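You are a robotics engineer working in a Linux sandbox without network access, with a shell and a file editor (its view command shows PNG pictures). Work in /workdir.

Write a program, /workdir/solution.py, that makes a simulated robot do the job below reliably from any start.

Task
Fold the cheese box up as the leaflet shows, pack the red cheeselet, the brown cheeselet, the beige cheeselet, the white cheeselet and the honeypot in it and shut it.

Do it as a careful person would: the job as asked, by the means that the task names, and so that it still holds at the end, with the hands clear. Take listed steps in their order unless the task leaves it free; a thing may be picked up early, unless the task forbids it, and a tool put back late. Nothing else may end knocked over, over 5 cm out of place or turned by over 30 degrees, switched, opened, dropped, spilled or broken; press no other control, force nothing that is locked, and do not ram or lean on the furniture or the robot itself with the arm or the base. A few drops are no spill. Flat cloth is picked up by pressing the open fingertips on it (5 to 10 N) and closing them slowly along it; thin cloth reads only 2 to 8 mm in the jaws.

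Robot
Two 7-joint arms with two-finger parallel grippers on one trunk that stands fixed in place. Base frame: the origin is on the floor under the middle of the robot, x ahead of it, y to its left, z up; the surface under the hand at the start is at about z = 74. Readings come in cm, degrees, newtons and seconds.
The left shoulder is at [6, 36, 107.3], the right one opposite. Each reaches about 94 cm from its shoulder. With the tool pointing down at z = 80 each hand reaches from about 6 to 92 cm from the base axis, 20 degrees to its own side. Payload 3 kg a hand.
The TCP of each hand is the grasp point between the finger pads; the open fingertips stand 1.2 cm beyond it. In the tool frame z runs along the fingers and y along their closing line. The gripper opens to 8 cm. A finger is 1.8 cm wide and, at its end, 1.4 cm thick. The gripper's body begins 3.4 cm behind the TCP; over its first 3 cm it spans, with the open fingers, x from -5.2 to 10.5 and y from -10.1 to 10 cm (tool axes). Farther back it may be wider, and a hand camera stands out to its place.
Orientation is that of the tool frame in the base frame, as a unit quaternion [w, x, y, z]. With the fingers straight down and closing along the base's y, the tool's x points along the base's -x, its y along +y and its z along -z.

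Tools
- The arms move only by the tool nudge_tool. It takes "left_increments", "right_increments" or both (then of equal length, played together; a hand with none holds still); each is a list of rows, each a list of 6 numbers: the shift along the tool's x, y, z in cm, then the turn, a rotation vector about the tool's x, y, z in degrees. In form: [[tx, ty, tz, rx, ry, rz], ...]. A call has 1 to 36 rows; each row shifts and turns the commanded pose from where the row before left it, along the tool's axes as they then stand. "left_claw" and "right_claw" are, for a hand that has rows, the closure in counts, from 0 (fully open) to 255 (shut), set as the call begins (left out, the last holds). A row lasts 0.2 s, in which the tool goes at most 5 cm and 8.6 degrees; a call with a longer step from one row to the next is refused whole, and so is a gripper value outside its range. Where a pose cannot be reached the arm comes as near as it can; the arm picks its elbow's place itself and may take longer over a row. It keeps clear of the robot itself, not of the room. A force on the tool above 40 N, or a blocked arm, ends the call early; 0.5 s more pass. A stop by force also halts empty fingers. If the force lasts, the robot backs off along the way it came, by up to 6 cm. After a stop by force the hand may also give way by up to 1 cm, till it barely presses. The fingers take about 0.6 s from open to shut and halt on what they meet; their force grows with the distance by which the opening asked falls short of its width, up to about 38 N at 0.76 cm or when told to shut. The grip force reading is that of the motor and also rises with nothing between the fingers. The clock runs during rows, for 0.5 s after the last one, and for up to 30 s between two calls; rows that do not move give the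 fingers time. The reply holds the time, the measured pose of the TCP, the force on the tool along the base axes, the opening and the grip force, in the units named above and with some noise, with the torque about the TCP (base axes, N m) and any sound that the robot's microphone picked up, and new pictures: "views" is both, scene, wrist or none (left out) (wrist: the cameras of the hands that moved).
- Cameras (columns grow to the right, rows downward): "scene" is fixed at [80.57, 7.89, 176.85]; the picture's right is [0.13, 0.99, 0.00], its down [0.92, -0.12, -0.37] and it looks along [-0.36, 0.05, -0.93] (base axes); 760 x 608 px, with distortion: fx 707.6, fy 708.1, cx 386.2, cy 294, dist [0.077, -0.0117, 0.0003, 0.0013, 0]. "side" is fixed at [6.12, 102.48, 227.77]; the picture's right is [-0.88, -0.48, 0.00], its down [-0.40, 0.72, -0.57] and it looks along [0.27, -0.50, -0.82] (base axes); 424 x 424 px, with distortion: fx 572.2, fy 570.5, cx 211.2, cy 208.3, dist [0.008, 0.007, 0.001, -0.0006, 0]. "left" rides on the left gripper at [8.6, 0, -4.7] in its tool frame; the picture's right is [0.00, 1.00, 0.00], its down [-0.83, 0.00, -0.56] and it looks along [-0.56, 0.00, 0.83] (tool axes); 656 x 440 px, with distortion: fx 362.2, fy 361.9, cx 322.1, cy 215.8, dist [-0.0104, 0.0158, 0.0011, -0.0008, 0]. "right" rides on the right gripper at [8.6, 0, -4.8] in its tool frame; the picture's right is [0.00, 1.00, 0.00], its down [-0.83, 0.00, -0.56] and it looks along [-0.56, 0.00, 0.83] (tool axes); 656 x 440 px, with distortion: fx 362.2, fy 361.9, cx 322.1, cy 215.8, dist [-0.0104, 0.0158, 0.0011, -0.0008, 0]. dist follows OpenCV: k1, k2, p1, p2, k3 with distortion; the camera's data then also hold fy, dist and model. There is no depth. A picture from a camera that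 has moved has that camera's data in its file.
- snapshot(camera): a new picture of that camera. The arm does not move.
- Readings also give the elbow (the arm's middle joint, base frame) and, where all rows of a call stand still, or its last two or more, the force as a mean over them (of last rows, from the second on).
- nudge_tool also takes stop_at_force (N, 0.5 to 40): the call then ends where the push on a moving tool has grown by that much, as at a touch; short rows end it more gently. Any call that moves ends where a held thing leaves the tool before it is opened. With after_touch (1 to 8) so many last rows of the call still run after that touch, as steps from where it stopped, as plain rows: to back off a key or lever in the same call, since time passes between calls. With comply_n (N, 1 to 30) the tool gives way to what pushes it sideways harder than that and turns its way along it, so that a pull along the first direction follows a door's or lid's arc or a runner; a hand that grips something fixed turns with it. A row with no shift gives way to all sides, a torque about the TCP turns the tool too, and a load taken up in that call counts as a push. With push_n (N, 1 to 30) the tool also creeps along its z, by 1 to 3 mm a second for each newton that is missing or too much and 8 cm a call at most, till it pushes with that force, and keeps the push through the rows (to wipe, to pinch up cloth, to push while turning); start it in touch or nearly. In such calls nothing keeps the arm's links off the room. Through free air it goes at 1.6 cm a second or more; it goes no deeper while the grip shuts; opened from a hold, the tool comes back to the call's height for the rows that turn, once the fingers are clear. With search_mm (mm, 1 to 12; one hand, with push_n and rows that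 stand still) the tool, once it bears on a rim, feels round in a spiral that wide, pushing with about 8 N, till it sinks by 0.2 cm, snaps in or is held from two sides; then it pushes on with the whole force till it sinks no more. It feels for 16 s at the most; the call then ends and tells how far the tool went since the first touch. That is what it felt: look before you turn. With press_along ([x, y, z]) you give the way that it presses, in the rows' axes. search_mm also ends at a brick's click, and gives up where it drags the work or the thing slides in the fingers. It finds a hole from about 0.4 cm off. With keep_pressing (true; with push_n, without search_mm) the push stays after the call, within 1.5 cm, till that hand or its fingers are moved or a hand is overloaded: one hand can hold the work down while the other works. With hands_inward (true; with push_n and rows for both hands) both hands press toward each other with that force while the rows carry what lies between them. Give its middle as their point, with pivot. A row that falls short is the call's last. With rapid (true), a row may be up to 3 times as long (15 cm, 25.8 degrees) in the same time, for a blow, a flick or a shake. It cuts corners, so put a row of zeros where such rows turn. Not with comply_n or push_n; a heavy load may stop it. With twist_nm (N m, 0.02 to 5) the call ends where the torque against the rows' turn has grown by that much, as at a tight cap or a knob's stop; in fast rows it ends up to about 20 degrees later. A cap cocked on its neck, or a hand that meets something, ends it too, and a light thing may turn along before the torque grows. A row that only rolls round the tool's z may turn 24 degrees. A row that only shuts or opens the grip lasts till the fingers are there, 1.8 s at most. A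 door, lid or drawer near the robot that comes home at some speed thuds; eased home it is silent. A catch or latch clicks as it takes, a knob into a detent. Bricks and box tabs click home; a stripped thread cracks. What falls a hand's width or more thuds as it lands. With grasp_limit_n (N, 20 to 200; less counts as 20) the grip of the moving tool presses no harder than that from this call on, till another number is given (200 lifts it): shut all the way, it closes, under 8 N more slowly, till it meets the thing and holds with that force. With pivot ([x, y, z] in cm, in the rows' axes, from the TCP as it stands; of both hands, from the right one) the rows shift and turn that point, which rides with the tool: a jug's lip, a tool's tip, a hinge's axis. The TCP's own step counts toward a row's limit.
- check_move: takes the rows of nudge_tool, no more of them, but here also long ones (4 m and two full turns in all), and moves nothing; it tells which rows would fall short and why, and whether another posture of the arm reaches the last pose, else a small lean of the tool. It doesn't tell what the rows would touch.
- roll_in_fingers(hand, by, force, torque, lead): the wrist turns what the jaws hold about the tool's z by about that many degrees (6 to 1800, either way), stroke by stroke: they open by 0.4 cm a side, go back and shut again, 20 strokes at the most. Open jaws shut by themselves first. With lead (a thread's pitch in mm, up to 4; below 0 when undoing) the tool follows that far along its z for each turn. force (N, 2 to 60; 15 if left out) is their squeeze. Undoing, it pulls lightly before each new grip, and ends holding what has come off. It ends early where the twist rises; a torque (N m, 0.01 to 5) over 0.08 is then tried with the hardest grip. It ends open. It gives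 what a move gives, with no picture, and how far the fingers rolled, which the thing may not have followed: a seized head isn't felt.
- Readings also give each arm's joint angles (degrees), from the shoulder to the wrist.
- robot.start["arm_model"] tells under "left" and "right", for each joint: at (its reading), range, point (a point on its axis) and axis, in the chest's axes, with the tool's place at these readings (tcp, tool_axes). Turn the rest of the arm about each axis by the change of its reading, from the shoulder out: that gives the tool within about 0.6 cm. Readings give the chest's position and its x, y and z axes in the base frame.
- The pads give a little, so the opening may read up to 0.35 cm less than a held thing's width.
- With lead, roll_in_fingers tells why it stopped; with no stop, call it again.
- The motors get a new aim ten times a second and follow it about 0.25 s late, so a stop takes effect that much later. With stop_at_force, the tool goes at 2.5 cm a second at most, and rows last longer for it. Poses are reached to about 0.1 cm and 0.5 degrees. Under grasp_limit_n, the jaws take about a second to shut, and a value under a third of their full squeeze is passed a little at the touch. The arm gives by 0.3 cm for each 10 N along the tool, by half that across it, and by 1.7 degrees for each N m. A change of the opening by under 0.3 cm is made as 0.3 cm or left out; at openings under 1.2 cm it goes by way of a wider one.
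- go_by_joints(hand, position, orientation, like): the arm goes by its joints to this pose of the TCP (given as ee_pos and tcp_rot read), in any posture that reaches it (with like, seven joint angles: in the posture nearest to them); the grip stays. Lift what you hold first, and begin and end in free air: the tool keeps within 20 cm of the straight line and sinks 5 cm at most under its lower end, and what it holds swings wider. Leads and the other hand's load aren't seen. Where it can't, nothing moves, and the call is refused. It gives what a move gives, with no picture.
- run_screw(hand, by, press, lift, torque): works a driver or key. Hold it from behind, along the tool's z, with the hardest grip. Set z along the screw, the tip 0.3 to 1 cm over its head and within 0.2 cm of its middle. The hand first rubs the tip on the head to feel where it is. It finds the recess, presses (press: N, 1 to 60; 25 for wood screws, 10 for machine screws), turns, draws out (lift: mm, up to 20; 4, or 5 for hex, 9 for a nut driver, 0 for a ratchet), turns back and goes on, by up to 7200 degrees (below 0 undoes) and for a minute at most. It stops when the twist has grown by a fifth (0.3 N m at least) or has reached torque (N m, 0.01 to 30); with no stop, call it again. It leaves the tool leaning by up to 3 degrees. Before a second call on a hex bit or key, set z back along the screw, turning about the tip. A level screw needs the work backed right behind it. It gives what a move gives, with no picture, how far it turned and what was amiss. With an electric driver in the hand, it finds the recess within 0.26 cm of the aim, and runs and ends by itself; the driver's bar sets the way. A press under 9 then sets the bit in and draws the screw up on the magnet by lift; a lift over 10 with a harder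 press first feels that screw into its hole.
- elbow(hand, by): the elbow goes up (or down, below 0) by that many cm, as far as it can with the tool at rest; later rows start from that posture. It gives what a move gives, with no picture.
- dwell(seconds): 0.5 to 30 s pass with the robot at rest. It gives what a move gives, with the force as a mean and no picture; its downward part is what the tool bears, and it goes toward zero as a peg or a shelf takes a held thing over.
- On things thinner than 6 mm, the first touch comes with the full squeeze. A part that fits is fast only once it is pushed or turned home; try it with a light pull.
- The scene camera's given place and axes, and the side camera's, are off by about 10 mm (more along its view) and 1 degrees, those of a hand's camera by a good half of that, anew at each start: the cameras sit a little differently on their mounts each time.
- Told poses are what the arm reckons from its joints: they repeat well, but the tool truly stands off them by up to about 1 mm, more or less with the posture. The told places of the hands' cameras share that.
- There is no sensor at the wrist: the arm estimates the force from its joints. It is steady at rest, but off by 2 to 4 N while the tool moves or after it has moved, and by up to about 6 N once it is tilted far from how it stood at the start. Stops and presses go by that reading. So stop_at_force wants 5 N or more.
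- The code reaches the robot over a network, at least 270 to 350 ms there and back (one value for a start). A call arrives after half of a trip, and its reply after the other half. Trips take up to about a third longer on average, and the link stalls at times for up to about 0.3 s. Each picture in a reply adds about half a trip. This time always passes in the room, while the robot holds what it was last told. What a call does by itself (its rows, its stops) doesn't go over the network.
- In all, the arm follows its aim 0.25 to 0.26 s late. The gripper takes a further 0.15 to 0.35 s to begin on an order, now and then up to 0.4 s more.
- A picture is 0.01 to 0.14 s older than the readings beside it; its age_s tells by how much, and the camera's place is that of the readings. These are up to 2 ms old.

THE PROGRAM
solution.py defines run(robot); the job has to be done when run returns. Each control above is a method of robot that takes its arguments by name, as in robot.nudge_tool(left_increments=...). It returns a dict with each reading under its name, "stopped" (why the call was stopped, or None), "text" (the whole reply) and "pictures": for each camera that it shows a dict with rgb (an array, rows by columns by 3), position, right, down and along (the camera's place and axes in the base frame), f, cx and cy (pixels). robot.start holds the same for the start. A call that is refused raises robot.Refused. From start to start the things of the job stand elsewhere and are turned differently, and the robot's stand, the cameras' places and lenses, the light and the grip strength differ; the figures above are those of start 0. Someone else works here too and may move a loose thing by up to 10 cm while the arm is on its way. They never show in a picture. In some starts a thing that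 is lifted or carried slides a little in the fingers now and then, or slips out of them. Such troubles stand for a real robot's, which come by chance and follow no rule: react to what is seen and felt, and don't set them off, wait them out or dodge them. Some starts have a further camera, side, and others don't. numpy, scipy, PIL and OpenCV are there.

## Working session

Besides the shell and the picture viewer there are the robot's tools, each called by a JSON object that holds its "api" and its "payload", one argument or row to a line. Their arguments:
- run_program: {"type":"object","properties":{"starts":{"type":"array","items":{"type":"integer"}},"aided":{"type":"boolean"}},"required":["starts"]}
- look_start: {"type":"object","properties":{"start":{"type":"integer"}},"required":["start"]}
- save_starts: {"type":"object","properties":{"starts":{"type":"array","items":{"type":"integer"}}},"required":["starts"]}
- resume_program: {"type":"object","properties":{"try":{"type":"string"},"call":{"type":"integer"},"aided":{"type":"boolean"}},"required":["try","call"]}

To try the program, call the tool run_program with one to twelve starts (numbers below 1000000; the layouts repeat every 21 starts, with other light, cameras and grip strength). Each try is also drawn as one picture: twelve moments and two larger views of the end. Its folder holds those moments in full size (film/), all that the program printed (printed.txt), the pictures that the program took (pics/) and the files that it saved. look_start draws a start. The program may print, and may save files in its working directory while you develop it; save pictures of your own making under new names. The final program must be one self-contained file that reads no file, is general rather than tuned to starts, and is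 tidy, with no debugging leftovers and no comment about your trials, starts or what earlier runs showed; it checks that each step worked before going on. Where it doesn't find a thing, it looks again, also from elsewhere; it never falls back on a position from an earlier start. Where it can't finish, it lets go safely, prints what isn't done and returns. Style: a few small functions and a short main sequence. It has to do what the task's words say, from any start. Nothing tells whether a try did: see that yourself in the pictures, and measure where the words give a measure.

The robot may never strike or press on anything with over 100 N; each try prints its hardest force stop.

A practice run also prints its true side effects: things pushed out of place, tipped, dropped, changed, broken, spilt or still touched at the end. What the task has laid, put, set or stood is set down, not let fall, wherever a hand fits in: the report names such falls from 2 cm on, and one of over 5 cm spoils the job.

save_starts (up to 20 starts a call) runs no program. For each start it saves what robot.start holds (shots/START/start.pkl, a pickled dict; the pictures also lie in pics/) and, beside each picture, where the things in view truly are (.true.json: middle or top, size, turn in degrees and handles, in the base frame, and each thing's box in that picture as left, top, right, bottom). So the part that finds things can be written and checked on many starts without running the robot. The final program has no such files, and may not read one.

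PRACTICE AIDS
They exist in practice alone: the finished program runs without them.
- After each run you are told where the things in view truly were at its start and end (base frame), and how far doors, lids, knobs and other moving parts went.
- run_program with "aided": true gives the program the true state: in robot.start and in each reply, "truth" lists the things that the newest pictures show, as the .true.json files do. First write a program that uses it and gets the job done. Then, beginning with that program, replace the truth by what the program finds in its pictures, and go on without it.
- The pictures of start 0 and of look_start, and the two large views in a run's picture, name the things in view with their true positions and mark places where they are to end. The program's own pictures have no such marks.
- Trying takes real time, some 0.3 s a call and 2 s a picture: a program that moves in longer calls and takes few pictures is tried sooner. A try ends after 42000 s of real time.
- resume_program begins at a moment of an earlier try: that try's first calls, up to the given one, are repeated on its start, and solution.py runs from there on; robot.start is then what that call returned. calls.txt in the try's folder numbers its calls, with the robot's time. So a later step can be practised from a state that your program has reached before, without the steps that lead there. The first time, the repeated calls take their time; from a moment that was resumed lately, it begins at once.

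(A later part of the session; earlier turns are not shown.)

```bash
cd /workdir && cat src/1_core* src/5_main*
```

```text
"""Folds the cheese box, packs it and shuts it.

Lengths are in cm and angles in degrees. The box frame has its origin on the table under the middle of
the box's base; U runs across the box, away from the robot, and V runs toward the lid.
"""
from contextlib import suppress
from itertools import product

import cv2
import numpy as np
from scipy.optimize import least_squares
from scipy.spatial.transform import Rotation

TABLE = 74.0
TIP = 1.25          # from the TCP to the fingertips
FINGER = 1.38       # thickness of a fingertip
SHOULDER = np.array([6.0, 36.0])
ELBOW_OUT = [-98, 44, 112, 133, -42, 72, -54]
STILL = [[0.0] * 6]
U, V, UP = np.eye(3)


class Failed(Exception):
    """A step did not go as planned."""


def sin(angle):
    return np.sin(np.radians(angle))


def cos(angle):
    return np.cos(np.radians(angle))


def turn(axis, angle):
    return Rotation.from_rotvec(np.radians(angle) * np.asarray(axis, float)).as_matrix()


def span(first, last, step):
    return np.linspace(first, last, int(np.ceil(abs(last - first) / step)) + 1)


class Frame:
    """Axes on the table: V is turned by yaw from the base's y, and U lies to its right (hand 1) or left (-1)."""

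    def __init__(self, x=0.0, y=0.0, yaw=0.0, hand=1):
        self.x, self.y, self.yaw, self.hand = x, y, yaw, hand
        self.origin = np.array([x, y, TABLE])
        self.axes = turn(UP, yaw) * [hand, 1, 1]

    def point(self, local):
        return self.origin + np.asarray(local, float) @ self.axes.T

    def local(self, point):
        return (np.asarray(point, float) - self.origin) @ self.axes

    def tool(self, tip, camera, along=-UP):
        """Pose of the TCP with the fingertips at tip, pointing along, and the camera on that side of them."""
        z = self.axes @ along / np.linalg.norm(along)
        x = self.axes @ camera
        x = x - z * (x @ z)
        x /= np.linalg.norm(x)
        return self.point(tip) - TIP * z, np.column_stack([x, np.cross(z, x), z])


ROOM = Frame()


class Hand:
    """One arm, moved through absolute poses (position, rotation matrix)."""

    def __init__(self, robot, name):
        self.robot, self.name = robot, name
        self.side = 1 if name == "left" else -1
        self.shoulder = SHOULDER * [1, self.side]
        self.mount = np.zeros(6)
        self.other = None
        self.pressing = self.shut = self.heard_click = False
        self.set_home(52)
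        self.read(robot.start)
        self.aim = self.pose

    def set_home(self, x):
        self.home = ROOM.tool([x, 33 * self.side, 30], self.side * V)

    def heading(self, angle):
        """A level direction: 0 is toward the robot, 90 outward, 180 ahead. The wrist cannot pass through inward."""
        return -cos(angle) * U + sin(angle) * self.side * V

    def bearing(self, direction):
        return np.degrees(np.arctan2(direction[0], direction[1] * self.side)) + 90

    def read(self, reply):
        w, x, y, z = reply[self.name + "_tcp_rot"]
        self.pose = np.array(reply[self.name + "_ee_pos"]), Rotation.from_quat([x, y, z, w]).as_matrix()
        self.force = np.array(reply[self.name + "_ft_force"])
        self.gap = reply[self.name + "_finger_gap"]
        self.reply = reply
        self.heard_click |= "click" in reply["text"]

    def tip(self):
        return self.pose[0] + TIP * self.pose[1][:, 2]

    def rows(self, poses, step):
        (here, axes), rows = self.aim, []
        for there, goal in poses:
            spin = Rotation.from_matrix(axes.T @ goal).as_rotvec()
            count = int(max(np.linalg.norm(there - here) / step, np.degrees(np.linalg.norm(spin)) / 8.4)) + 1
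            for i in range(count):
                now = axes @ Rotation.from_rotvec(spin * i / count).as_matrix()
                rows.append((np.r_[(there - here) @ now, np.degrees(spin)] / count).tolist())
            here, axes = there, goal
        self.aim = here, axes
        return rows

    def play(self, rows, gap=None, **options):
        """Runs the rows and tells whether the hand got to their end."""
        if gap is not None:
            options[self.name + "_claw"], self.shut = int(round(255 * (1 - gap / 8))), gap == 0
        for i in range(0, len(rows), 36):
            self.read(self.robot.nudge_tool(**{self.name + "_increments": rows[i:i + 36]}, **options))
            if self.reply["stopped"] or "out of reach" in self.reply["text"]:
                break
        else:
            if rows is STILL or np.linalg.norm(self.pose[0] - self.aim[0]) < 0.9 + 0.06 * np.linalg.norm(self.force):
                return True
        self.aim = self.pose
        return False

    def attempt(self, *poses, step=4.5, **options):
        return self.play(self.rows(poses, min(step, 2.5) if self.other.pressing else step), **options)

    def move(self, *poses, **options):
        if not self.attempt(*poses, **options):
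            raise Failed(f"the {self.name} hand fell short ({self.reply['stopped'] or 'out of reach'})")

    def shift(self, by, **options):
        self.move((self.aim[0] + by, self.aim[1]), **options)

    def feel(self, by, force=6, step=0.15):
        """Shifts until the hand touches something, and tells whether it did."""
        return not self.attempt((self.aim[0] + by, self.aim[1]), step=step, stop_at_force=force)

    def touch_table(self):
        """Lowers the fingertips gently, and tells whether they met the table."""
        if self.feel((TABLE + 0.3 - self.tip()[2]) * UP):
            raise Failed("the fingers did not get down beside the card")
        return self.feel(-0.8 * UP, step=0.05)

    def grip(self, gap, **options):
        self.play(STILL, gap=gap, **options)

    def wait(self, seconds):
        if seconds:
            self.robot.dwell(seconds=seconds)

    def press(self, force, by=(0, 0, 0), **options):
        """Presses on while shifting a little, and keeps pressing afterwards."""
        self.pressing = True
        rows = self.rows([(self.aim[0] + by, self.aim[1])], 1) + STILL * 3
        self.play(rows, push_n=force, keep_pressing=True, **options)

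    def let_go(self):
        """Sets down an item that is still held, opens the fingers a little and draws them back."""
        self.ease()
        if self.shut and self.gap > 3.5:
            self.feel((TABLE + 0.8 - self.tip()[2]) * UP, step=0.4)
        if self.gap < 7:
            self.grip(min(8, self.gap + 1.5), grasp_limit_n=200)
        if self.tip()[2] < TABLE + 20:
            self.attempt((self.aim[0] - 5 * self.aim[1][:, 2], self.aim[1]), step=1)

    def ease(self, by=1.5 * UP, step=0.8):
        """Ends a press."""
        if self.pressing:
            self.aim, self.pressing = self.pose, False
            self.attempt((self.aim[0] + by, self.aim[1]), step=step)
            self.aim = self.pose

    def rise(self, height):
        self.ease()
        lack = TABLE + height + TIP - self.aim[0][2]
        if lack > 0.1:
            self.shift(lack * UP)

    def reach(self, pose, height=7, **options):
        """Goes to a pose from above, travelling with the fingertips at least that high."""
        self.rise(height)
        (here, axes), (there, goal) = self.aim, pose
        way = [(np.array([there[0], there[1], max(TABLE + height + TIP, there[2])]), goal)]
        if abs(self.bearing(axes[:, 0]) - self.bearing(goal[:, 0])) > 134:
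            way.insert(0, (here, self.home[1]))
        self.move(*way, **options)
        self.aim = self.pose
        self.move(pose)

    def go_home(self):
        """Returns to the viewpoint beside the box."""
        if np.linalg.norm(self.pose[0] - self.home[0]) < 1:
            return
        self.rise(7)
        if abs(self.pose[0][1] - self.other.pose[0][1]) < 22:
            self.shift(8 * self.side * V)
        self.rise(24)
        self.move(self.home, gap=8)

    def spread(self):
        """Swings the elbow out of the other arm's way. If there is no way to that posture, it tries others."""
        x, y, z, w = Rotation.from_matrix(self.home[1]).as_quat()
        for offset in (0 * UP, 6 * UP, 6 * self.side * V, 6 * U):
            if np.abs(np.subtract(self.reply[self.name + "_joint angles"], ELBOW_OUT)).max() < 20:
                break
            with suppress(self.robot.Refused):
                self.read(self.robot.go_by_joints(hand=self.name, position=(self.home[0] + offset).tolist(),
                                                  orientation=[w, x, y, z], like=ELBOW_OUT))
        self.aim = self.pose


def ensure(bench, what, done, action, *arguments, hinges=(), tries=3):
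    """Takes a step till a look shows that it has worked. It is to bring the hinges to the given angles."""
    for _ in range(tries):
        if done():
            return
        try:
            action(bench, *arguments)
        except (Failed, bench.robot.Refused) as trouble:
            print(f"To {what}: {trouble}.")
            bench.let_go()
        bench.go_home()
        bench.look(dict(hinges))
    if not done():
        raise Failed(f"could not {what}")


def crease(bench, hinge, least, action, *arguments):
    ensure(bench, f"fold the panel {hinge}", lambda: bench.box.angle[hinge] >= least, action, *arguments,
           hinges={hinge: least + 5})


def push_into_place(bench):
    """Sets aside an item that is in the blank's way, or else gives the blank one push."""
    *push, path = plan_push(bench)
    for name, place in bench.items.items():
        if in_the_way(bench, place[None], path)[0]:
            return set_aside(bench, name, path)
    push_blank(bench, *push, path)


def lay_out(bench):
    choose_place(bench)
    ensure(bench, "push the blank to its place", lambda: misplacement(bench.box, bench.goal) < 1.4, push_into_place, tries=25)
    for name in ITEMS:
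        ensure(bench, f"set the {name} aside", lambda: not in_the_way(bench, bench.items[name][None])[0], set_aside, name, tries=6)


def fold_tray(bench):
    for side in (-1, 1):
        crease(bench, ("side", side), 11, start_side, side)
    for side in (1, -1):
        crease(bench, ("side", side), 45, raise_side, side, 125, 0)
        crease(bench, ("side", side), 83, raise_side, side, 160, 15)
    for side in (1, -1):
        crease(bench, ("ear", side, 1), 25, pinch_ear, side)
        crease(bench, ("ear", side, -1), 72, turn_ear, side, -1)
    crease(bench, "front", 13, start_front)
    bench.front.heard_click = False
    ensure(bench, "roll the front wall over till it clicks", lambda: bench.front.heard_click, roll_front, hinges=ROLLED)
    bench.box = bench.box.changed(angle=ROLLED)
    for side in (-1, 1):
        crease(bench, ("ear", side, 1), 88, turn_ear, side, 1)


def fold_lid(bench):
    for side in (1, -1):
        crease(bench, ("wing", side), 12, start_wing, side)
    for side in (1, -1):
        crease(bench, ("wing", side), 45, raise_wing, side, 125, 0)
        crease(bench, ("wing", side), 85, raise_wing, side, 165, 5)
    crease(bench, "back", 25, raise_back)
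    crease(bench, "flap", 36, bend_flap)
    press_wall(bench)
    bench.go_home()


def fill(bench):
    for name in ITEMS:
        ensure(bench, f"pack the {name}", lambda: packed(bench, name), pack, name, tries=8)


def shut(bench):
    ensure(bench, "tuck the flap in", lambda: bench.box.slope() > 171, shut_lid, hinges=SHUT)
    ensure(bench, "press the lid home", lambda: bench.box.slope() > 178, press_lid, hinges=SHUT)


def run(robot):
    bench = Bench(robot)
    steps = {"find the things": Bench.survey, "lay out the blank": lay_out, "fold the tray": fold_tray,
             "fold the lid": fold_lid, "pack the box": fill, "shut the box": shut}
    for done, step in enumerate(steps.values()):
        try:
            step(bench)
        except (Failed, robot.Refused) as trouble:
            print(f"Stopped: {trouble}. Not done: {', '.join(list(steps)[done:])}.")
            bench.let_go()
            return
    print("The box is folded, packed and shut.")
```

```bash
cd /workdir && cat src/4_fold*
```

```text
def ray(angle):
    """The direction that rises from V by this angle."""
    return cos(angle) * V + sin(angle) * UP


def swung(pose, pivot, out, angle):
    """The pose after a turn about a level axis through the pivot that raises the direction out by this angle."""
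    spin = turn(np.cross(out, UP), angle)
    return pivot + spin @ (pose[0] - pivot), spin @ pose[1]


def hold(hand, box, u, v, camera, gap=8, lean=0):
    """Presses the card on the table with the open fingers, and eases off any sideways force."""
    hand.reach(box.tool([u, v, 1.5], camera, -sin(lean) * camera - cos(lean) * UP), gap=gap)
    if not hand.feel(-2 * UP):
        raise Failed("there was no card to hold down")
    hand.press(14)
    for _ in range(2):
        hand.press(14, hand.force * [0.02, 0.02, 0])


def lift_edge(hand, box, hinge, out, edge, camera, top, preload, gap=0, wait=0):
    """Raises a card's edge (its distance and height from the hinge) about the hinge, by the friction of a finger's back."""
    width, height = edge
    hand.reach(box.tool(hinge + (width + FINGER + gap / 2 + 0.7) * out + 0.6 * UP, camera), gap=gap)
    out = box.axes @ out
    if not hand.touch_table():
        raise Failed("there is no table beside the card")
    hand.shift(0.1 * UP)
    if not hand.feel(-1.6 * out):
        raise Failed("the fingers did not meet the card's edge")
    touch, axes = hand.aim[0] - 0.1 * UP, hand.aim[1]

    def at(angle, depth):
        return swung((touch - depth * out, axes), touch - width * out - height * UP, out, angle)[0], axes

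    hand.move(at(0, preload), step=0.2)
    hand.move(*[at(angle, preload) for angle in (*span(25 / width, 10, 25 / width), *span(12, top, 3))])
    hand.wait(wait)
    hand.move(*[at(angle, preload * (4 * angle / top - 3)) for angle in span(top, top / 2, 3)])
    hand.shift(1.2 * out + 0.6 * UP, step=0.5)


def fold_over(hand, box, hinge, out, width, start, goal, wait):
    """Pushes a slightly raised panel well past upright and keeps it there, so that it springs back to upright."""
    lap = min(width * sin(start) - 0.15, 1.6)

    def at(angle, lead=0.0):
        short = np.interp(angle, [60, 90, 160], [lap, 0.7, 1.1])
        radius, drop = (width - short, 0) if angle > 90 else (width, short)
        height = radius * sin(angle) + CARD / 2 * (1 - cos(angle)) - drop
        return box.tool(hinge + (radius * cos(angle) + CARD / 2 * sin(angle) + FINGER - lead) * out + max(height, 0.15) * UP, V)

    hand.reach(at(start, -1.0), gap=0)
    hand.move(*[at(angle, np.interp(angle, [60, 130], [0.45, 0.1])) for angle in span(start, goal, 4.5)], step=0.45)
    hand.wait(wait)
    hand.move(*[at(angle) for angle in span(goal, 90, 8)], at(60))


def start_side(bench, side):
    """Starts a side wall's crease: one hand holds that wall down while the other lifts the rest of the blank."""
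    box, raised = bench.box, bench.box.angle["side", -side]
    holder, lifter = (bench.rear, bench.front)[::side]
    edge = 17.3 + 4.85 * cos(raised), 4.85 * sin(raised)
    hold(holder, box, 11.9 * side, 3.2 * side, side * U)
    lift_edge(lifter, box, side * (8.65 * U - 7 * V), -side * U, edge, -side * V, 55, 0.3 + 0.2 * edge[1], wait=15)
    holder.ease(2.4 * UP, 0.2)


def raise_side(bench, side, goal, wait):
    box = bench.box
    hold(bench.front, box, 0, -18.3, -V)
    fold_over(bench.rear, box, 8.65 * side * U - 3 * V, side * U, 4.85, box.angle["side", side], goal, wait)


def pinch_ear(bench, side):
    """Turns a back ear in, lifting it so that it does not catch on the edge of the back wall."""
    box, hand = bench.box, bench.front

    def at(angle, height):
        along = cos(angle) * V - side * sin(angle) * U
        return box.tool(8.75 * side * U + 8.8 * V + 3.6 * along + height * UP, -along)

    start = box.angle["ear", side, 1]
    hold(bench.rear, box, 0, 29.5, V)
    hand.reach(at(start, 2.2), gap=4)
    hand.grip(0)
    hand.move(at(start, 3.2), at(max(start, 15), 3.2), step=0.3)
    hand.move(*[at(angle, np.interp(angle, [20, 60], [3.2, 2.3])) for angle in (*span(max(start, 20), 100, 5), *span(100, 50, 8))])
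    bench.rear.ease()
    hand.grip(3)


def turn_ear(bench, side, end):
    """Pushes an ear round, well past square; a front ear low down, since its side wall is not latched yet and gives."""
    box, hand = bench.box, bench.front
    start, (goal, low) = max(0, box.angle["ear", side, end] - 5), (165, 3.4) if end > 0 else (160, 1.7)

    def at(angle, away=0.0):
        hinge = np.array([8.75 * side, 8.8 * end, np.interp(angle, [0, 24, 60, 110], [1.8, 3.4, 3.4, low])])
        along, normal = np.array([[-side * sin(angle), end * cos(angle), 0], [side * cos(angle), end * sin(angle), 0]])
        finger = FINGER * abs(cos(angle)) + 0.9 * abs(sin(angle))
        return box.tool(hinge + 4.2 * along + (finger + CARD / 2 + away) * normal, -V)

    hold(bench.rear, box, 0, 29 if end > 0 else 17, V)
    hand.reach(at(start, 2.5), gap=0)
    hand.move(*[at(angle) for angle in (*span(start, start + 24, 4), *span(start + 30, goal, 6))], step=0.6)
    hand.wait(5)
    hand.move(*[at(angle) for angle in span(goal, 60, 10)])


def start_front(bench):
    hold(bench.rear, bench.box, 0, 15.5, -U)
    lift_edge(bench.front, bench.box, -9.15 * V, -V, (10.3, 0), -U, 60, 0.4, gap=3.3)


def square_side(hand, box, side):
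    """Pushes a side wall upright, so that its ear comes to lie below the top of the front wall."""
    out = side * box.axes @ U
    hand.reach(box.tool([12.5 * side, -6, 3.6], -V), 8, gap=0)
    hand.feel(-2.6 * out, force=8)
    hand.shift(1.5 * out, step=0.5)


def way_over(box):
    """The way (v, z) of a finger that raises the front wall and bends its inner part level, or raises it if it is bent."""
    start = min(box.angle["front"] - 6, 80)
    if box.angle["top"] + box.angle["inner"] > 60:
        return [(-9.15 + 3 * sin(angle) - 4.7 * cos(angle), 0.15 + 3 * cos(angle) + 4.7 * sin(angle)) for angle in span(start, 86, 3)]
    return ([(-9.15 - 10.2 * cos(angle), 10.2 * sin(angle) - np.interp(angle, [20, 70], [0.95, 2.2])) for angle in span(start, 96, 4)]
            + [(-8.8 + 2.65 * sin(angle), 5.3 + 2.65 * cos(angle)) for angle in span(10, 90, 6)])


def roll_front(bench):
    """Rolls the front wall over the ears with the back of one finger, and slides both fingers down across it."""
    box, hand = bench.box, bench.front
    at = lambda v, z: box.tool([0, v - 3.3 / 2 - FINGER, z], -U)
    way = way_over(box)
    hold(bench.rear, box, 0, 15.5, -U)
    for side in (1, -1):
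        square_side(hand, box, side)
    hand.reach(at(way[0][0] - 1.7, way[0][1]), 12, gap=3.3)
    hand.move(*[at(*point) for point in way], step=0.9)
    for point in ((-6.1, 4.5), (-5.1, 3.3), (-5, 1.6)):
        if not any(hand.attempt(at(*point), step=0.2, stop_at_force=22) for _ in range(3)):
            raise Failed("the fingers did not get down across the front wall")
    bench.rear.rise(13)
    latch_front(hand, box)


def latch_front(hand, box):
    """Squeezes and rocks the doubled wall, which lies between the fingers, and presses it down till its tabs click."""
    at = lambda v, lean=0: box.tool([0, v, 1.2], -U, sin(lean) * V - sin(4) * U - UP)
    hand.attempt(at(-8.4), gap=2.2, step=0.2)
    for force in (20, 26, 30):
        hand.attempt(at(-8.7), gap=0, step=0.2)
        if hand.gap < 0.5:
            raise Failed("the front wall is not between the fingers")
        for lean in (8, -3, 8, -3):
            hand.attempt(*[at(-8.8, lean * part) for part in (1 / 3, 2 / 3, 1, 1)])
        hand.attempt(at(-8.8), gap=1.3)
        hand.feel(-0.8 * UP, force=10)
        hand.press(force)
        hand.grip(0)
        hand.grip(1.3)
        hand.ease()
        if hand.heard_click:
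            break
    hand.grip(8)


def press_wall(bench):
    bench.front.reach(bench.box.tool([0, -8.8, 7], -U, -sin(4) * U - UP), gap=0)
    bench.front.feel(-2.5 * UP, force=15)
    bench.front.press(20)


def grip_wall(hand, pose):
    hand.reach((pose[0] + 3.5 * UP, pose[1]), 9, gap=3)
    hand.move(pose, step=1, stop_at_force=12)
    hand.grip(0)
    if not 0.5 < hand.gap < 1.5:
        raise Failed("the fingers missed the front wall")


def tip_tray(hand, at, top, step, wait):
    """Tips the gripped tray through these poses and, whatever happens, back down; the other hand lets go on the way."""
    try:
        hand.move(*[at(angle) for angle in span(0, top, step)])
        hand.wait(wait)
    finally:
        reached = np.degrees(Rotation.from_matrix(at(0)[1].T @ hand.aim[1]).magnitude())
        hand.move(*[at(angle) for angle in span(reached, min(reached, 24), 3)])
        hand.other.rise(7)
        hand.move(*[at(angle) for angle in span(min(reached, 24), 0, 3)])
        hand.grip(3)


def start_wing(bench, side):
    """Starts a wing's crease: one hand holds the wing down while the other tips the box about that hinge."""
    box, hand = bench.box, bench.front
    pose = box.tool([-4.5 * side, -8.8, 3], -U, side * sin(15) * U - cos(15) * UP)
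    pivot, out = box.point([8.2 * side, 0, CARD / 2]), -side * box.axes @ U
    grip_wall(hand, pose)
    hold(bench.rear, box, 10.9 * side, 23.8, side * U, gap=7, lean=8)
    tip_tray(hand, lambda angle: swung((pose[0] + 0.6 * sin(angle) / cos(angle) * UP, pose[1]), pivot, out, angle), 56, 1.7, 15)


def raise_wing(bench, side, goal, wait):
    box = bench.box
    hold(bench.front, box, 0, 13.2, -U)
    fold_over(bench.rear, box, 8.2 * side * U + 28.3 * V, side * U, 3.85, box.angle["wing", side], goal, wait)


def raise_back(bench):
    """Creases the back wall: the tray is tipped up about that hinge while the table bears the lid."""
    box, hand = bench.box, bench.rear
    pose = box.tool([0, -8.8, 3], -U, -sin(16) * U - cos(16) * UP)

    def at(angle):
        position, axes = swung(pose, box.point([0, 9.15, CARD / 2]), -box.axes @ V, angle)
        return position + 0.2 * min(1, angle / 10) * UP, axes

    grip_wall(hand, pose)
    tip_tray(hand, at, 90, 3, 20)


def lid_end(wall, slope):
    """Where the flap's hinge is with the back wall and the lid at these slopes."""
    return 9.15 * V + CARD / 2 * UP + 4.91 * ray(wall) + 17.31 * ray(slope)


def bend_flap(bench):
    """Pinches the flap and turns it in. It is left short of square, so that it will press on the front wall."""
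    box, hand = bench.box, bench.rear
    wall, slope, start = box.angle["back"], box.slope(), box.angle["flap"]
    end = lid_end(wall, slope)
    at = lambda angle, away=1.1: box.tool(end + away * ray(slope + angle), -U, -ray(slope + angle))
    hand.reach(at(start, 6), end[2] + 8, gap=5)
    hand.move(at(start), step=1, stop_at_force=10)
    hand.grip(0)
    hand.move(*[at(angle) for angle in (*span(start, 98, 4), *span(98, 54, 4))])
    hand.grip(4)
    hand.move(at(54, 6))


def edge_pose(box, point, shaft):
    """Puts the edge of the fingertips that faces the tray on this point, with the hand rising by this angle."""
    return box.tool(point + 0.9 * ray(shaft - 90), ray(shaft - 90), -ray(shaft))


def lower_lid(bench):
    """Pushes the lid over from behind till it is nearly shut. The other hand squares the tray and keeps it from sliding."""
    box = bench.box = bench.box.changed([*(0.4 * bench.box.axes @ V)[:2], 0])
    front, rear = bench.front, bench.rear
    wall, start = box.angle["back"], box.slope()
    stop = lambda away: box.tool(-(9.3 + away) * V + 4 * UP - 0.9 * ray(25), -V, ray(-65))

    def at(slope):
        end = lid_end(min(90, wall + 0.86 * (slope - start)), slope)
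        return edge_pose(box, end - 2.5 * ray(slope) + CARD / 2 * ray(slope - 90), np.clip(slope - 4, 25, 50))

    position, axes = at(start - 8)
    rear.reach((position - 6 * axes[:, 2], axes), 24, gap=5)
    rear.move((position, axes), step=1.5)
    front.reach(stop(2.5), 9, gap=8)
    front.move(stop(0), step=0.3)
    rear.move(*[at(slope) for slope in span(start - 8, 132, 3)])
    front.move(stop(10))
    rear.move(edge_pose(box, V + 8 * UP, 50), step=0.6)


def tuck_flap(bench):
    """One finger keeps the lid down and the other guides the flap in, while the other hand backs the back wall."""
    box, front, rear = bench.box, bench.front, bench.rear
    pads = lambda point: box.tool(point + 2.5 * ray(20), -U, -ray(110))

    def on_flap(slope, flap):
        return lid_end(86, slope) + 2.5 * ray(slope + flap) + CARD / 2 * ray(slope + flap - 90)

    start = on_flap(163, 47) - 0.2 * V
    front.move(pads(start - 11 * V + 4 * UP), gap=5)
    front.move(pads(start + 2.5 * UP), pads(start), step=0.5)
    rear.shift(box.axes @ (4 * V + 1.5 * UP), step=1)
    rear.move(edge_pose(box, 12 * V + 10 * UP, 80), edge_pose(box, 11.5 * V + 3.5 * UP, 90))
    rear.move(edge_pose(box, 9.6 * V + 3.5 * UP, 90), step=0.4)
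    front.move(*[pads(on_flap(*angles)) for angles in ((163, 70), (162, 90), (162, 106), (167, 106), (170, 106))], step=0.18)
    front.shift(box.axes @ (-1.5 * V), step=0.3)
    front.move(box.tool([0, -7.8, 5.9], -U), step=0.2)
    front.feel(-1.6 * UP, force=10)
    front.shift(1.5 * UP, step=0.3)
    rear.shift(box.axes @ (3 * V))


def shut_lid(bench):
    lower_lid(bench)
    tuck_flap(bench)


def press_lid(bench):
    bench.front.reach(bench.box.tool([0, -5, 8], -V), 10, gap=0)
    bench.front.feel(-3.4 * UP, force=8)
```

```bash
cd /workdir && cat src/3_carry*; cat dev/aid.py | head -120
```

```text
GRASP = 1.0         # height of the fingertips above an item's foot
LIFT = 7.0          # how far it is lifted to clear the walls
SLOTS = dict(zip(ITEMS, [(3.9, -3.9), (-3.9, -3.9), (3.9, 3.9), (-3.9, 3.9), (0, 0)]))
MIDDLE = np.array([0, 7.0, 0])      # the flat blank's centre of friction, and its friction's mean radius
GYRATION = 17.5
CORNERS = np.vstack([rim[::4, 0] for rim in RIMS.values()])
# Where a fingertip can push the flat blank, each with the way out of its rim there.
PUSHES = [(np.array([u * s, v, 0]), out * [s, 1, 1]) for s in (-1, 1) for u, v, out in (
    (8.2, -17.8, U), (13.35, -11, U), (13.5, -5, U), (13.5, 0, U), (13.5, 4, U), (13.5, 7, U), (13.35, 11, U),
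    (12.2, 21, U), (12.2, 27.5, U), (7, 33.7, U), (0.5, -19.5, -V), (5, -19.7, -V), (0.5, 35.35, V), (4.5, 35.35, V))]
BODY = np.array([(x, y, z) for x, y in ((-3, 10), (3, 10), (-3, -10), (3, -10), (3, 5), (3, -5), (10.5, 2), (10.5, -2), (-5, 0))
                 for z in (-3.4, -8)])


def item_pose(place, height, camera, lean):
    """Leaning raises the camera's side of the hand."""
    return ROOM.tool([*place, height], camera, sin(lean) * camera - cos(lean) * UP)


def nearest_hand(bench, place):
    return min(bench.hands, key=lambda hand: np.linalg.norm(place - hand.shoulder))


def lean_for(hand, place):
    """How far the hand has to lean forward to reach this place."""
    return np.interp(np.linalg.norm(place - hand.shoulder), [76, 80.5, 83.5, 86, 88.4], [0, 10, 20, 28, 38])


def approach(bench, hand, place, lean, angles=(90, 60, 120, 30, 150, 0, 180)):
    """The camera's direction for a hand at this place, such that the gripper keeps off what stands about."""
    if lean > 6:
        angles = hand.bearing(place - hand.shoulder) + np.array([0, -12, 12, -24, 24])

    def room(angle):
        position, axes = item_pose(place, GRASP, hand.heading(angle), lean)
        return min(bench.table.room_at(position + BODY @ axes.T).min(), 3.5)

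    return hand.heading(max(angles, key=room))


def hover(bench, hand, place, camera, lean):
    hand.reach(item_pose(place, 12, camera, lean), 22, gap=8)
    return bench.view(hand)


def grasp(hand, name, pose, width):
    hand.move((pose[0] + 3.5 * UP, pose[1]))
    if hand.feel(-3.5 * UP, force=8, step=0.5):
        raise Failed(f"the fingers did not get down beside the {name}")
    hand.grip(0, grasp_limit_n=20)
    if abs(hand.gap - width) > 0.7:
        raise Failed(f"the fingers missed the {name}")


def pick_up(bench, hand, name, lean):
    """Takes the item, after a look at it from just above."""
    last = bench.items[name]
    camera = approach(bench, hand, last, lean)
    view = hover(bench, hand, last, camera, lean)
    found = find_items([view], bench.items, last, 16, 0.2)
    bench.note(found)
    lying = name == POT and name not in found and find_lying([view], bench.items, last, 14)
    if lying:
        stand_up(bench, hand, *lying)
        raise Failed(f"the {name} had to be stood up first")
    if name not in found:
        bench.search(name)
    if name not in found or np.linalg.norm(found[name] - last) > 3:
        raise Failed(f"the {name} is no longer where it was")
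    grasp(hand, name, item_pose(centred(view, name, found[name]), GRASP, camera, lean), 2 * ITEMS[name][0])


def carry(bench, hand, name, lift, way, pose):
    """Lifts the held item, takes it through the poses of the way, and lets go of it once it stands at the last pose."""
    width = hand.gap
    try:
        hand.shift(lift * UP, step=1.5)
        hand.move(*way, (pose[0] + lift * UP, pose[1]), step=1.8)
        hand.move((pose[0] + 1.5 * UP, pose[1]), step=1, stop_at_force=10)
        hand.feel(-1.6 * UP)
    finally:
        bench.items[name] = hand.tip()[:2]
    if abs(hand.gap - width) > 0.5:
        raise Failed(f"the {name} slipped out")
    hand.grip(width + 0.85, grasp_limit_n=200)
    hand.shift(3 * UP, step=1)


def in_the_way(bench, places, path=(), margin=0):
    """Which of these places the blank passes on this path or its way in, or the fingers that fold it."""
    points = np.c_[places, np.zeros(len(places))]
    u, v, _ = bench.goal.local(points).T
    found = (np.abs(u) < 21.5 + margin) & (v > -31 - margin) & (v < 43 + margin)
    for pose in (bench.box, *path):
        u, v, _ = pose.local(points).T
        found |= np.hypot(np.maximum(np.abs(u) - 10, 0), np.maximum(np.abs(v - 7.9) - 24, 0)) < 9.5 + margin
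    return found


def free_spot(bench, hand, name, nearest, farthest, path=()):
    """The free spot next to the item that lies within these distances from the hand's shoulder."""
    table = bench.table
    spots = table.cells[(table.margin > 6) & (table.room > 12)]
    distance = np.linalg.norm(spots - hand.shoulder, axis=1)
    spots = spots[(distance > nearest) & (distance < farthest) & ~in_the_way(bench, spots, path, 2)]
    for other in bench.items.keys() - {name}:
        spots = spots[np.linalg.norm(spots - bench.items[other], axis=1) > 9.5]
    if not len(spots):
        raise Failed(f"there is no free spot for the {name}")
    return spots[np.argmin(np.linalg.norm(spots - bench.items[name], axis=1))]


def set_aside(bench, name, path=()):
    """Moves the item to a free spot that an upright hand reaches well."""
    hand = nearest_hand(bench, bench.items[name])
    lean = lean_for(hand, bench.items[name])
    spot = free_spot(bench, hand, name, 38 + 0.8 * lean, 74, path)
    pick_up(bench, hand, name, lean)
    carry(bench, hand, name, 4, [], item_pose(spot, GRASP, approach(bench, hand, spot, lean), lean))


def stand_up(bench, hand, place, lid):
    """Takes the fallen honeypot by its ends and lays it in the open; then takes it round its body and turns it upright."""
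    (radius, height), bench.items[POT] = ITEMS[POT][:2], place
    spot = free_spot(bench, hand, POT, 52, 71)
    across = (hand.bearing(np.cross(UP, lid)) - 45) % 180 + 45
    camera = approach(bench, hand, place, 0, [across, across - 180] if across > 130 else [across])
    lean = lean_for(hand, place) * np.sign(camera[0])
    hand.reach(item_pose(place, 12, camera, lean), 12)
    grasp(hand, POT, item_pose(place, 1.4, camera, lean), height)
    wanted = hand.heading(hand.bearing(spot - hand.shoulder) - 60)
    way = [item_pose(spot, 1.4 + LIFT, direction, 0) for direction in (camera, hand.heading(90))]
    carry(bench, hand, POT, LIFT, way, item_pose(spot, 1.4, np.cross(UP, wanted) * (camera @ np.cross(UP, lid)), 0))
    lying = find_lying([hover(bench, hand, spot, wanted, 0)], bench.items, spot, 8)
    if not lying or lying[1] @ wanted < 0.7:
        raise Failed(f"the {POT} did not stay as it was laid")
    place, lid = lying
    grasp(hand, POT, item_pose(place, 0.95, lid, -17), 2 * radius)
    carry(bench, hand, POT, 4, [], item_pose(spot, 1.5, lid, 46))


def packed(bench, name):
    return label_shows(bench.views, bench.box.point([*SLOTS[name], 0])[:2], CARD + ITEMS[name][1])


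def pack(bench, name):
    """Carries the item low, round the raised lid, and sets it down in its slot."""
    box, place = bench.box, bench.items[name]
    hand = nearest_hand(bench, place)
    if np.linalg.norm(place - hand.shoulder) > 76:
        return set_aside(bench, name)
    slot, outward = np.array([*SLOTS[name], 0]), hand.side * box.hand
    camera = outward * np.sign(slot[1]) * slot / np.linalg.norm(slot) if slot.any() else outward * V
    lean = 4 if camera @ slot >= 0 else 0
    at = lambda u, v, camera, height=GRASP + LIFT: box.tool([u, v, height], camera, sin(lean) * camera - cos(lean) * UP)
    pick_up(bench, hand, name, lean)
    u, v, _ = box.local(hand.tip())
    side, near, way = -1 if u < -10 else 1, np.clip(u, -21, 21), []
    if v > 3:
        way = [(at(near, v, V)[0], hand.aim[1]), at(near, v, outward * V), at(near, v, side * U),
               at(15 * side, v, side * U), at(15 * side, 3, side * U)]
    carry(bench, hand, name, LIFT, way, at(*slot[:2], camera, GRASP + CARD))
    hand.rise(24)


def choose_place(bench):
    """The blank is folded lying across the robot, with its lid to the side that takes less turning."""
    side = 1 if cos(bench.box.yaw) > 0 else -1
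    edge, far = bench.table.edge, bench.table.far
    x = max(min(np.clip(edge + 20, 52, 55), far - 24), edge + 17)
    bench.goal = Box(x, -4 * side, 90 - 90 * side, side)
    bench.box = Box(bench.box.x, bench.box.y, bench.box.yaw, side)
    bench.rear, bench.front = bench.hands[::side]
    for hand in bench.hands:
        hand.set_home(x)


def misplacement(frame, goal):
    return np.sqrt(np.mean(np.sum((frame.point(CORNERS) - goal.point(CORNERS)) ** 2, 1)))


def pushed(box, point, out):
    """The poses that a flat blank goes through when a fingertip pushes it at this point."""
    spin = np.degrees(box.hand * np.cross(point - MIDDLE, -out)[2] / GYRATION ** 2)
    path, middle = [box], box.point(MIDDLE)
    for step in (0.25,) * 8 + (0.5,) * 30:
        yaw = path[-1].yaw + spin * step
        turned = Frame(0, 0, yaw, box.hand)
        middle = middle - step * turned.axes @ out
        path.append(Frame(*(middle - turned.point(MIDDLE))[:2], yaw, box.hand))
    return path


def plan_push(bench):
    """The push that brings the blank nearest to its place and keeps blank and hand clear of other things."""
    box, table, best = bench.box, bench.table, (0.1, None)
    least = min(2.5, table.room_at(box.point(CORNERS)).min())
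    nearest = min(table.edge + 16, box.point(MIDDLE)[0] - 0.5)
    for (point, out), hand in product(PUSHES, bench.hands):
        start = box.point(point + 2.5 * out)[:2]
        camera = approach(bench, hand, start, 0)
        worth = (1 if start[0] > table.edge else 0.6) * (0.3 if np.linalg.norm(start - bench.last_push) < 1 else 1)
        path = pushed(box, point, out)
        for i, pose in enumerate(path):
            tip = pose.point(point + 1.4 * out)[:2] if i else start
            position, axes = item_pose(tip, 0, camera, 0)
            if (not 32 < np.linalg.norm(tip - hand.shoulder) < 77 or tip[1] * hand.side < -12
                    or table.room_at(position + BODY @ axes.T).min() < 0.5 or abs(pose.yaw - box.yaw) > 40
                    or table.room_at(pose.point(CORNERS)).min() < least or pose.point(MIDDLE)[0] < nearest):
                break
            gain = worth * (misplacement(box, bench.goal) - misplacement(pose, bench.goal)) + 0.001 * tip[1] * hand.side
            if i and gain > best[0]:
                best = gain, (hand, camera, point, out, path[:i + 1])
    if not best[1]:
        raise Failed("the blank cannot be pushed to its place")
    return best[1]


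def push_blank(bench, hand, camera, point, out, path):
    def at(pose, height, away=0.0):
        way = pose.axes @ out
        finger = 0.9 * abs(way @ camera) + FINGER * abs(np.cross(way, camera)[2])
        return item_pose(pose.point(point + (finger + away) * out)[:2], height, camera, 0)

    bench.last_push = bench.box.point(point + 2.5 * out)[:2]
    hand.reach(at(path[0], 1.0, 0.8), gap=0)
    height = hand.tip()[2] - TABLE + 0.11 if hand.touch_table() else 0.18
    hand.move(at(path[0], height, 0.8), *[at(pose, height) for pose in path], step=0.6, stop_at_force=15)
    hand.move(at(path[-1], height + 0.3, 0.8))


# ---- development wrapper (not part of the final program) ----
import pickle, re, time as _time
np.set_printoptions(precision=2, suppress=True, linewidth=200)
LOG = open('log.txt', 'w', buffering=1)
def log(*a): LOG.write(' '.join(map(str, a)) + '\n')
FR = [ROOM]
LAST = [None]
SHOTS = []
def odd(r): return [l for l in r['text'].split('\n') if not l.startswith(('time','left_','right_','chest','stops so far','left joints','right joints','stopped','STOP','taken','truth','picture')) and l.strip() and 'pics/' not in l and not (r['stopped'] and r['stopped'][:30] in l)] or ''
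_play = Hand.play
def play(self, rows, gap=None, **o):
    aim = self.aim
    ok = _play(self, rows, gap, **o)
    fr = FR[0]; ax = fr.axes
    log('#%d t%.0f' % (self.robot.n, self.reply['time']), self.name[0].upper(), len(rows), 'tip', fr.local(self.tip()), 'err', (self.pose[0]-aim[0])@ax, 'r%.1f' % np.degrees(Rotation.from_matrix(self.pose[1].T@aim[1]).magnitude()), 'F', (self.force@ax).round(1), 'g%.2f/%.0f' % (self.gap, self.reply[self.name+'_grasp_force']), 'q', np.array(self.reply[self.name+'_joint angles']).round().astype(int), 'oF', (np.array(self.reply[self.other.name+'_ft_force'])@ax).round(1), ('STOP '+self.reply['stopped'][:110] if self.reply['stopped'] else ''), odd(self.reply))
    return ok
Hand.play = play
_BOXES = [(-3,3,-10.1,10.1,-10.5,-3.4),(-5.2,10.5,-2.6,2.6,-9,-3.4),(-5.5,5.5,-5.5,5.5,-25,-10.5)]
_P = np.array([[x,y,z] for c in _BOXES for x in np.linspace(c[0],c[1],5) for y in np.linspace(c[2],c[3],7) for z in np.linspace(c[4],c[5],4)])
def _clearance(a, b):
    best = 99
    for (p1,r1),(p2,r2) in ((a,b),(b,a)):
        Q = (_P@r1.T+p1-p2)@r2
        for c in _BOXES:
            lo, hi = np.array(c[0::2]), np.array(c[1::2])
            best = min(best, np.linalg.norm(np.maximum(0, np.maximum(lo-Q, Q-hi)), axis=1).min())
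    return best
_rows = Hand.rows
def rows(self, poses, step):
    other = self.other.pose; prev = self.aim; m = 99
    for q in poses:
        if min(np.linalg.norm(q[0]-other[0]), np.linalg.norm(prev[0]-other[0])) < 35:
            n = int(np.linalg.norm(q[0]-prev[0])/2.5)+1
            m = min([m]+[_clearance((prev[0]+(q[0]-prev[0])*(i+1)/n, q[1]), other) for i in range(n)])
        prev = q
    if m < 1.5: log('RES CLEARANCE %.1f' % m, self.name, FR[0].local(poses[-1][0]))
    return _rows(self, poses, step)
Hand.rows = rows
TRUTH = {}
class Counted:
    def __init__(self, r, n=0): self.r, self.n, self.start, self.Refused, self.tag = r, n, r.start, r.Refused, ''
    def __getattr__(self, k):
        f = getattr(self.r, k)
        def g(*a, **o):
            self.n += 1
            r = f(*a, **o)
            if k == 'snapshot':
                for t in r.get('truth', []): TRUTH[t['name']] = t
                SHOTS.append(dict(n=self.n, tag=self.tag, camera=o['camera'], truth=r.get('truth'), reply={k: v for k, v in r.items() if k not in ('pictures', 'truth')}))
                pickle.dump(SHOTS, open('shots.pkl', 'wb'))
            if k != 'nudge_tool' and k != 'check_move' and (odd(r) or r['stopped']): log('#%d' % self.n, k, r['stopped'], str(odd(r))[:200])
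            return r
        return g
_view = Bench.view
def view(self, hand):
    v = _view(self, hand); SHOTS[-1].update(tool=hand.pose, gap=hand.gap, mount=hand.mount.copy()); pickle.dump(SHOTS, open('shots.pkl', 'wb')); return v
Bench.view = view
def errors(bench):
    b, t = bench.box, TRUTH.get('cheese box')
    if t: log('RES box', np.array([b.x, b.y, b.yaw]), 'err', np.array([b.x-t['centre'][0], b.y-t['centre'][1], (b.yaw-t['yaw']+180) % 360-180]), ' '.join('%s%s' % (n[:3], (p-TRUTH[n]['centre'][:2]).round(1)) for n, p in bench.items.items() if n in TRUTH))
def tname(key, hand):
    if isinstance(key, str): return 'cheese box ' + dict(front='front wall', top='wall top', inner='inner wall', back='back wall', lid='lid', flap='lid flap')[key]
    lr = 'right' if key[1] * hand > 0 else 'left'
    return 'cheese box %s %s' % (lr, dict(side='side', wing='lid wing', ear=('back' if key[-1] > 0 else 'front') + ' ear')[key[0]])
def short(k): return k[:2].upper() if isinstance(k, str) else k[0][0] + ''.join('+' if x > 0 else '-' for x in k[1:])
def true_box(hand, old):
    t = TRUTH['cheese box']
    return Box(*t['centre'][:2], t['yaw'], hand, {k: TRUTH[tname(k, hand)]['now'] if k != 'base' and tname(k, hand) in TRUTH else old.angle[k] for k in PANELS})
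STATES = {}
USE_TRUTH = [True]
_look = Bench.look
_follow = follow
def follow(*a):
    r = _follow(*a)
    if r[1] < 0.8: log('RES quality %.2f' % r[1])
    return r
def look(self, hinges=()):
    self.robot.tag = (self.robot.n, dict(hinges))
    before = (self.box.x, self.box.y, self.box.yaw, self.box.hand, self.box.angle)
    for n in [n for n in TRUTH if n.startswith('cheese box ')]: del TRUTH[n]
    if USE_TRUTH[0]:
        views = self.views = [self.view(h) for h in self.hands]
        t = true_box(self.box.hand, self.box)
        self.box, good = fit(t, views, reaches=(4, 2.5))
        if misplacement(self.box, t) > 0.4: log('RES fit off', misplacement(self.box, t)); self.box = t
        self.items.update({n: np.array(TRUTH[n]['centre'][:2]) for n in ITEMS if n in TRUTH})
    else:
        _look(self, hinges)
    b = self.box
    if 'cheese box' in TRUTH:
        t = true_box(b.hand, b)
        log('RES look #%d t%.0f' % (self.robot.n, max(h.reply['time'] for h in self.hands)), np.array([b.x, b.y, b.yaw]).round(1), 'err', np.array([b.x-t.x, b.y-t.y, (b.yaw-t.yaw+180) % 360-180]).round(1), 'tilt%s' % TRUTH['cheese box']['tilt'] if TRUTH['cheese box']['tilt'] else '',
            ' '.join('%s%s%.0f%s' % (short(k), '=' if k != 'base' and tname(k, b.hand) in TRUTH else '~', t.angle[k], '(%+.0f)' % (b.angle[k]-t.angle[k]) if abs(b.angle[k]-t.angle[k]) > 2 else '') for k in PANELS if abs(t.angle[k]-before[4][k]) > 2 or abs(b.angle[k]-t.angle[k]) > 4 or k in hinges),
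            ' '.join('%s%s' % (n[:3], (p-TRUTH[n]['centre'][:2]).round(1)) for n, p in self.items.items() if n in TRUTH and np.linalg.norm(p-TRUTH[n]['centre'][:2]) > 1))
    else:
        log('RES look #%d t%.0f' % (self.robot.n, max(h.reply['time'] for h in self.hands)), np.array([b.x, b.y, b.yaw]).round(1), ' '.join('%s=%.0f' % (short(k), b.angle[k]) for k in PANELS if abs(b.angle[k]-before[4][k]) > 2 or k in hinges))
    FR[0] = b
    for s in SHOTS[-2:]: s['before'] = before
    pickle.dump(SHOTS, open('shots.pkl', 'wb'))
    STATES[self.robot.n] = dict(box=(b.x, b.y, b.yaw, b.hand, b.angle), goal=(self.goal.x, self.goal.y, self.goal.yaw, self.goal.hand), items=dict(self.items), mounts=[h.mount for h in self.hands])
    STATES['table'] = self.table.__dict__
    pickle.dump(STATES, open('states.pkl', 'wb'))
Bench.look = look
_print = print
def print(*a): _print(*a); log('RES PRINT', *a)
EXPECT = dict(start_side=lambda s: {('side', s): 19.5}, raise_side=lambda s, g, w: {('side', s): 86 if w else 62, ('ear', s, 1): -13 if w else 0}, turn_ear=lambda s, e: {('ear', s, e): 95},
              start_front=lambda: {'front': 26}, roll_front=lambda: {'front': 90, 'top': 87, 'inner': 92, ('side', 1): 89, ('side', -1): 89, ('ear', 1, -1): 90, ('ear', -1, -1): 90},
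              start_wing=lambda s: {('wing', s): 22}, raise_wing=lambda s, g, w: {('wing', s): 88 if w else 62}, pinch_ear=lambda s: {('ear', s, 1): 47}, raise_back=lambda: {'back': 34}, bend_flap=lambda: {'flap': 51},
              shut_lid=lambda: dict(back=88, lid=87, flap=90), press_lid=lambda: dict(back=90, lid=90))
def _named(f):
    def g(*a, **o):
        log('RES >', f.__name__, *[x for x in a[1:] if isinstance(x, (int, str))]); f(*a, **o)
        if USE_TRUTH[0] and f.__name__ in EXPECT: a[0].box = a[0].box.changed(angle=EXPECT[f.__name__](*a[1:]))
    g.__name__ = f.__name__
    return g
for _n in 'stand_up pinch_ear set_aside push_blank start_side raise_side turn_ear start_front roll_front start_wing raise_wing raise_back bend_flap pack shut_lid press_lid'.split(): globals()[_n] = _named(globals()[_n])
_run = run
RESUME = None
```

```bash
cd /workdir && ls runs | tail -15; ls runs/100_start75; dev/z 100_start75 40 260
```

```text
097_start74
098_start63
099_start63
100_start75
100_start76
100_start77
100_start78
100_start79
100_start80
100_start81
100_start82
100_start84
100_start85
100_start86
100_start91
calls.txt
film
film.png
log.txt
pics
printed.txt
shots.pkl
solution.py
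states.pkl
#604 t1578 L 14 [0.06 13.34 0.29] F [-1.7 0.6 1.4] g8.00/0 TOUCH12
#605 t1579 L 4 [0.1 13.33 0.24] F [-4.6 -3.1 13.9] g8.00/0 
#606 t1581 L 4 [0.1 13.33 0.24] F [-0.5 -0.1 14.] g8.00/1 
#607 t1583 L 4 [0.1 13.33 0.24] F [-0.5 -0.2 14.] g8.00/0 
#608 t1586 R 12 [-14.36 28.22 7.02] F [-0.2 -1.6 -0.5] g0.00/28 
#609 t1588 R 3 [-14.33 28.28 0.18] F [0.7 -0.5 1.] g0.00/28 
#610 t1595 R 29 [-8.06 28.3 2.74] F [-5.4 0.9 6.2] g0.00/28 
#611 t1597 R 7 [-11.68 28.31 2.45] F [1. -0.1 -0.7] g0.00/29 
#612 t1598 R 2 [-11.7 28.37 6.92] F [0.5 -0.2 0.5] g0.00/28 
#613 t1600 R 4 [-11.05 36.25 6.91] F [-1.2 -0.9 0.3] g0.00/29 
#614 t1602 R 7 [-11.08 36.33 23.99] F [-1.1 -0.6 -0.8] g0.00/28 
#615 t1604 R 7 [3.2 34.6 30.07] F [-1. 1. -0.7] g8.00/0 
#616 t1606 L 2 [-0.07 13.24 0.98] F [-0.1 0.1 -1.5] g8.00/0 
#617 t1607 L 2 [-0.07 13.17 7.07] F [0.1 0.3 -1.3] g8.00/0 
#618 t1608 L 2 [-0.67 5.3 7.] F [-0.8 2.5 0.6] g8.00/0 
#619 t1610 L 4 [-0.66 5.08 23.95] F [-1.2 -0.1 0.5] g8.00/0 
#620 t1613 L 11 [-1.81 -31.28 29.96] F [-0.9 2. 1.] g8.00/0 
look #624 t1619 [51.1 1.9 178.1] IN=92(-3) BA~0 LI=-0 w-=51 
> raise_wing -1 165 5
#625 t1630 L 12 [-0.02 13.05 6.88] F [-1. 0.7 -0.6] g8.00/0 
#626 t1631 L 2 [0.03 13.21 1.59] F [-1. 1. 0.6] g8.00/0 
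#627 t1635 L 14 [-0.01 13.24 0.24] F [-1. 1.6 0.7] g8.00/0 TOUCH13
#628 t1636 L 4 [0.02 13.28 0.23] F [-5. -0.9 12.9] g8.00/0 
#629 t1638 L 4 [0.03 13.28 0.23] F [-3. -1.5 14.4] g8.00/0 
#630 t1640 L 4 [0.03 13.28 0.22] F [-1.4 -0.3 15.6] g8.00/0 
#631 t1643 R 12 [-13.27 28.25 7.09] F [-0.7 -0.4 0.3] g0.00/30 
#632 t1645 R 3 [-13.21 28.33 1.37] F [-0.3 -0.4 1.2] g0.00/29 
CLEARANCE 0.8 right [-6.86 28.3 2.26]
#633 t1652 R 30 [-6.68 28.33 1.28] F [1.5 1.1 7.6] g0.00/29 
CLEARANCE 0.8 right [-11.63 28.3 3.06]
#635 t1661 R 12 [-11.71 28.42 1.74] F [-0.5 0.7 0.2] g0.00/29 
#636 t1662 R 3 [-11.68 28.42 7.] F [-1.2 -1.6 -0.4] g0.00/29 
#637 t1664 R 4 [-11.44 36.33 6.96] F [-0.6 -1.9 0.2] g0.00/29 
#638 t1665 R 7 [-11.38 36.37 7.1] F [-1.3 -1.8 0.4] g0.00/29 ["right hand out of reach, approached as far as the arm can: row 1 (row 1: the arm would meet the robot's body; short by 2.3 cm and 0.0 degrees)"]
PRINT Stopped: the right hand fell short (out of reach). Not done: fold the lid, pack the box, shut the box.
#639 t1666 R 1 [-11.4 36.36 7.11] F [-1.3 -1.9 0.4] g1.49/0 
#640 t1667 R 5 [-11.4 36.36 7.11] F [-1.4 -1.8 0.4] g1.49/0 ["right hand out of reach, approached as far as the arm can: row 1 (row 1: the arm would meet the robot's body; short by 1.0 cm and 0.0 degrees)"]
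#641 t1669 L 2 [-0.21 13.16 0.9] F [0.1 1.3 -1.] g8.00/0 
#642 t1671 L 6 [-0.17 13.17 5.94] F [-0.7 0.5 -0.7] g8.00/0 
END call 642
```

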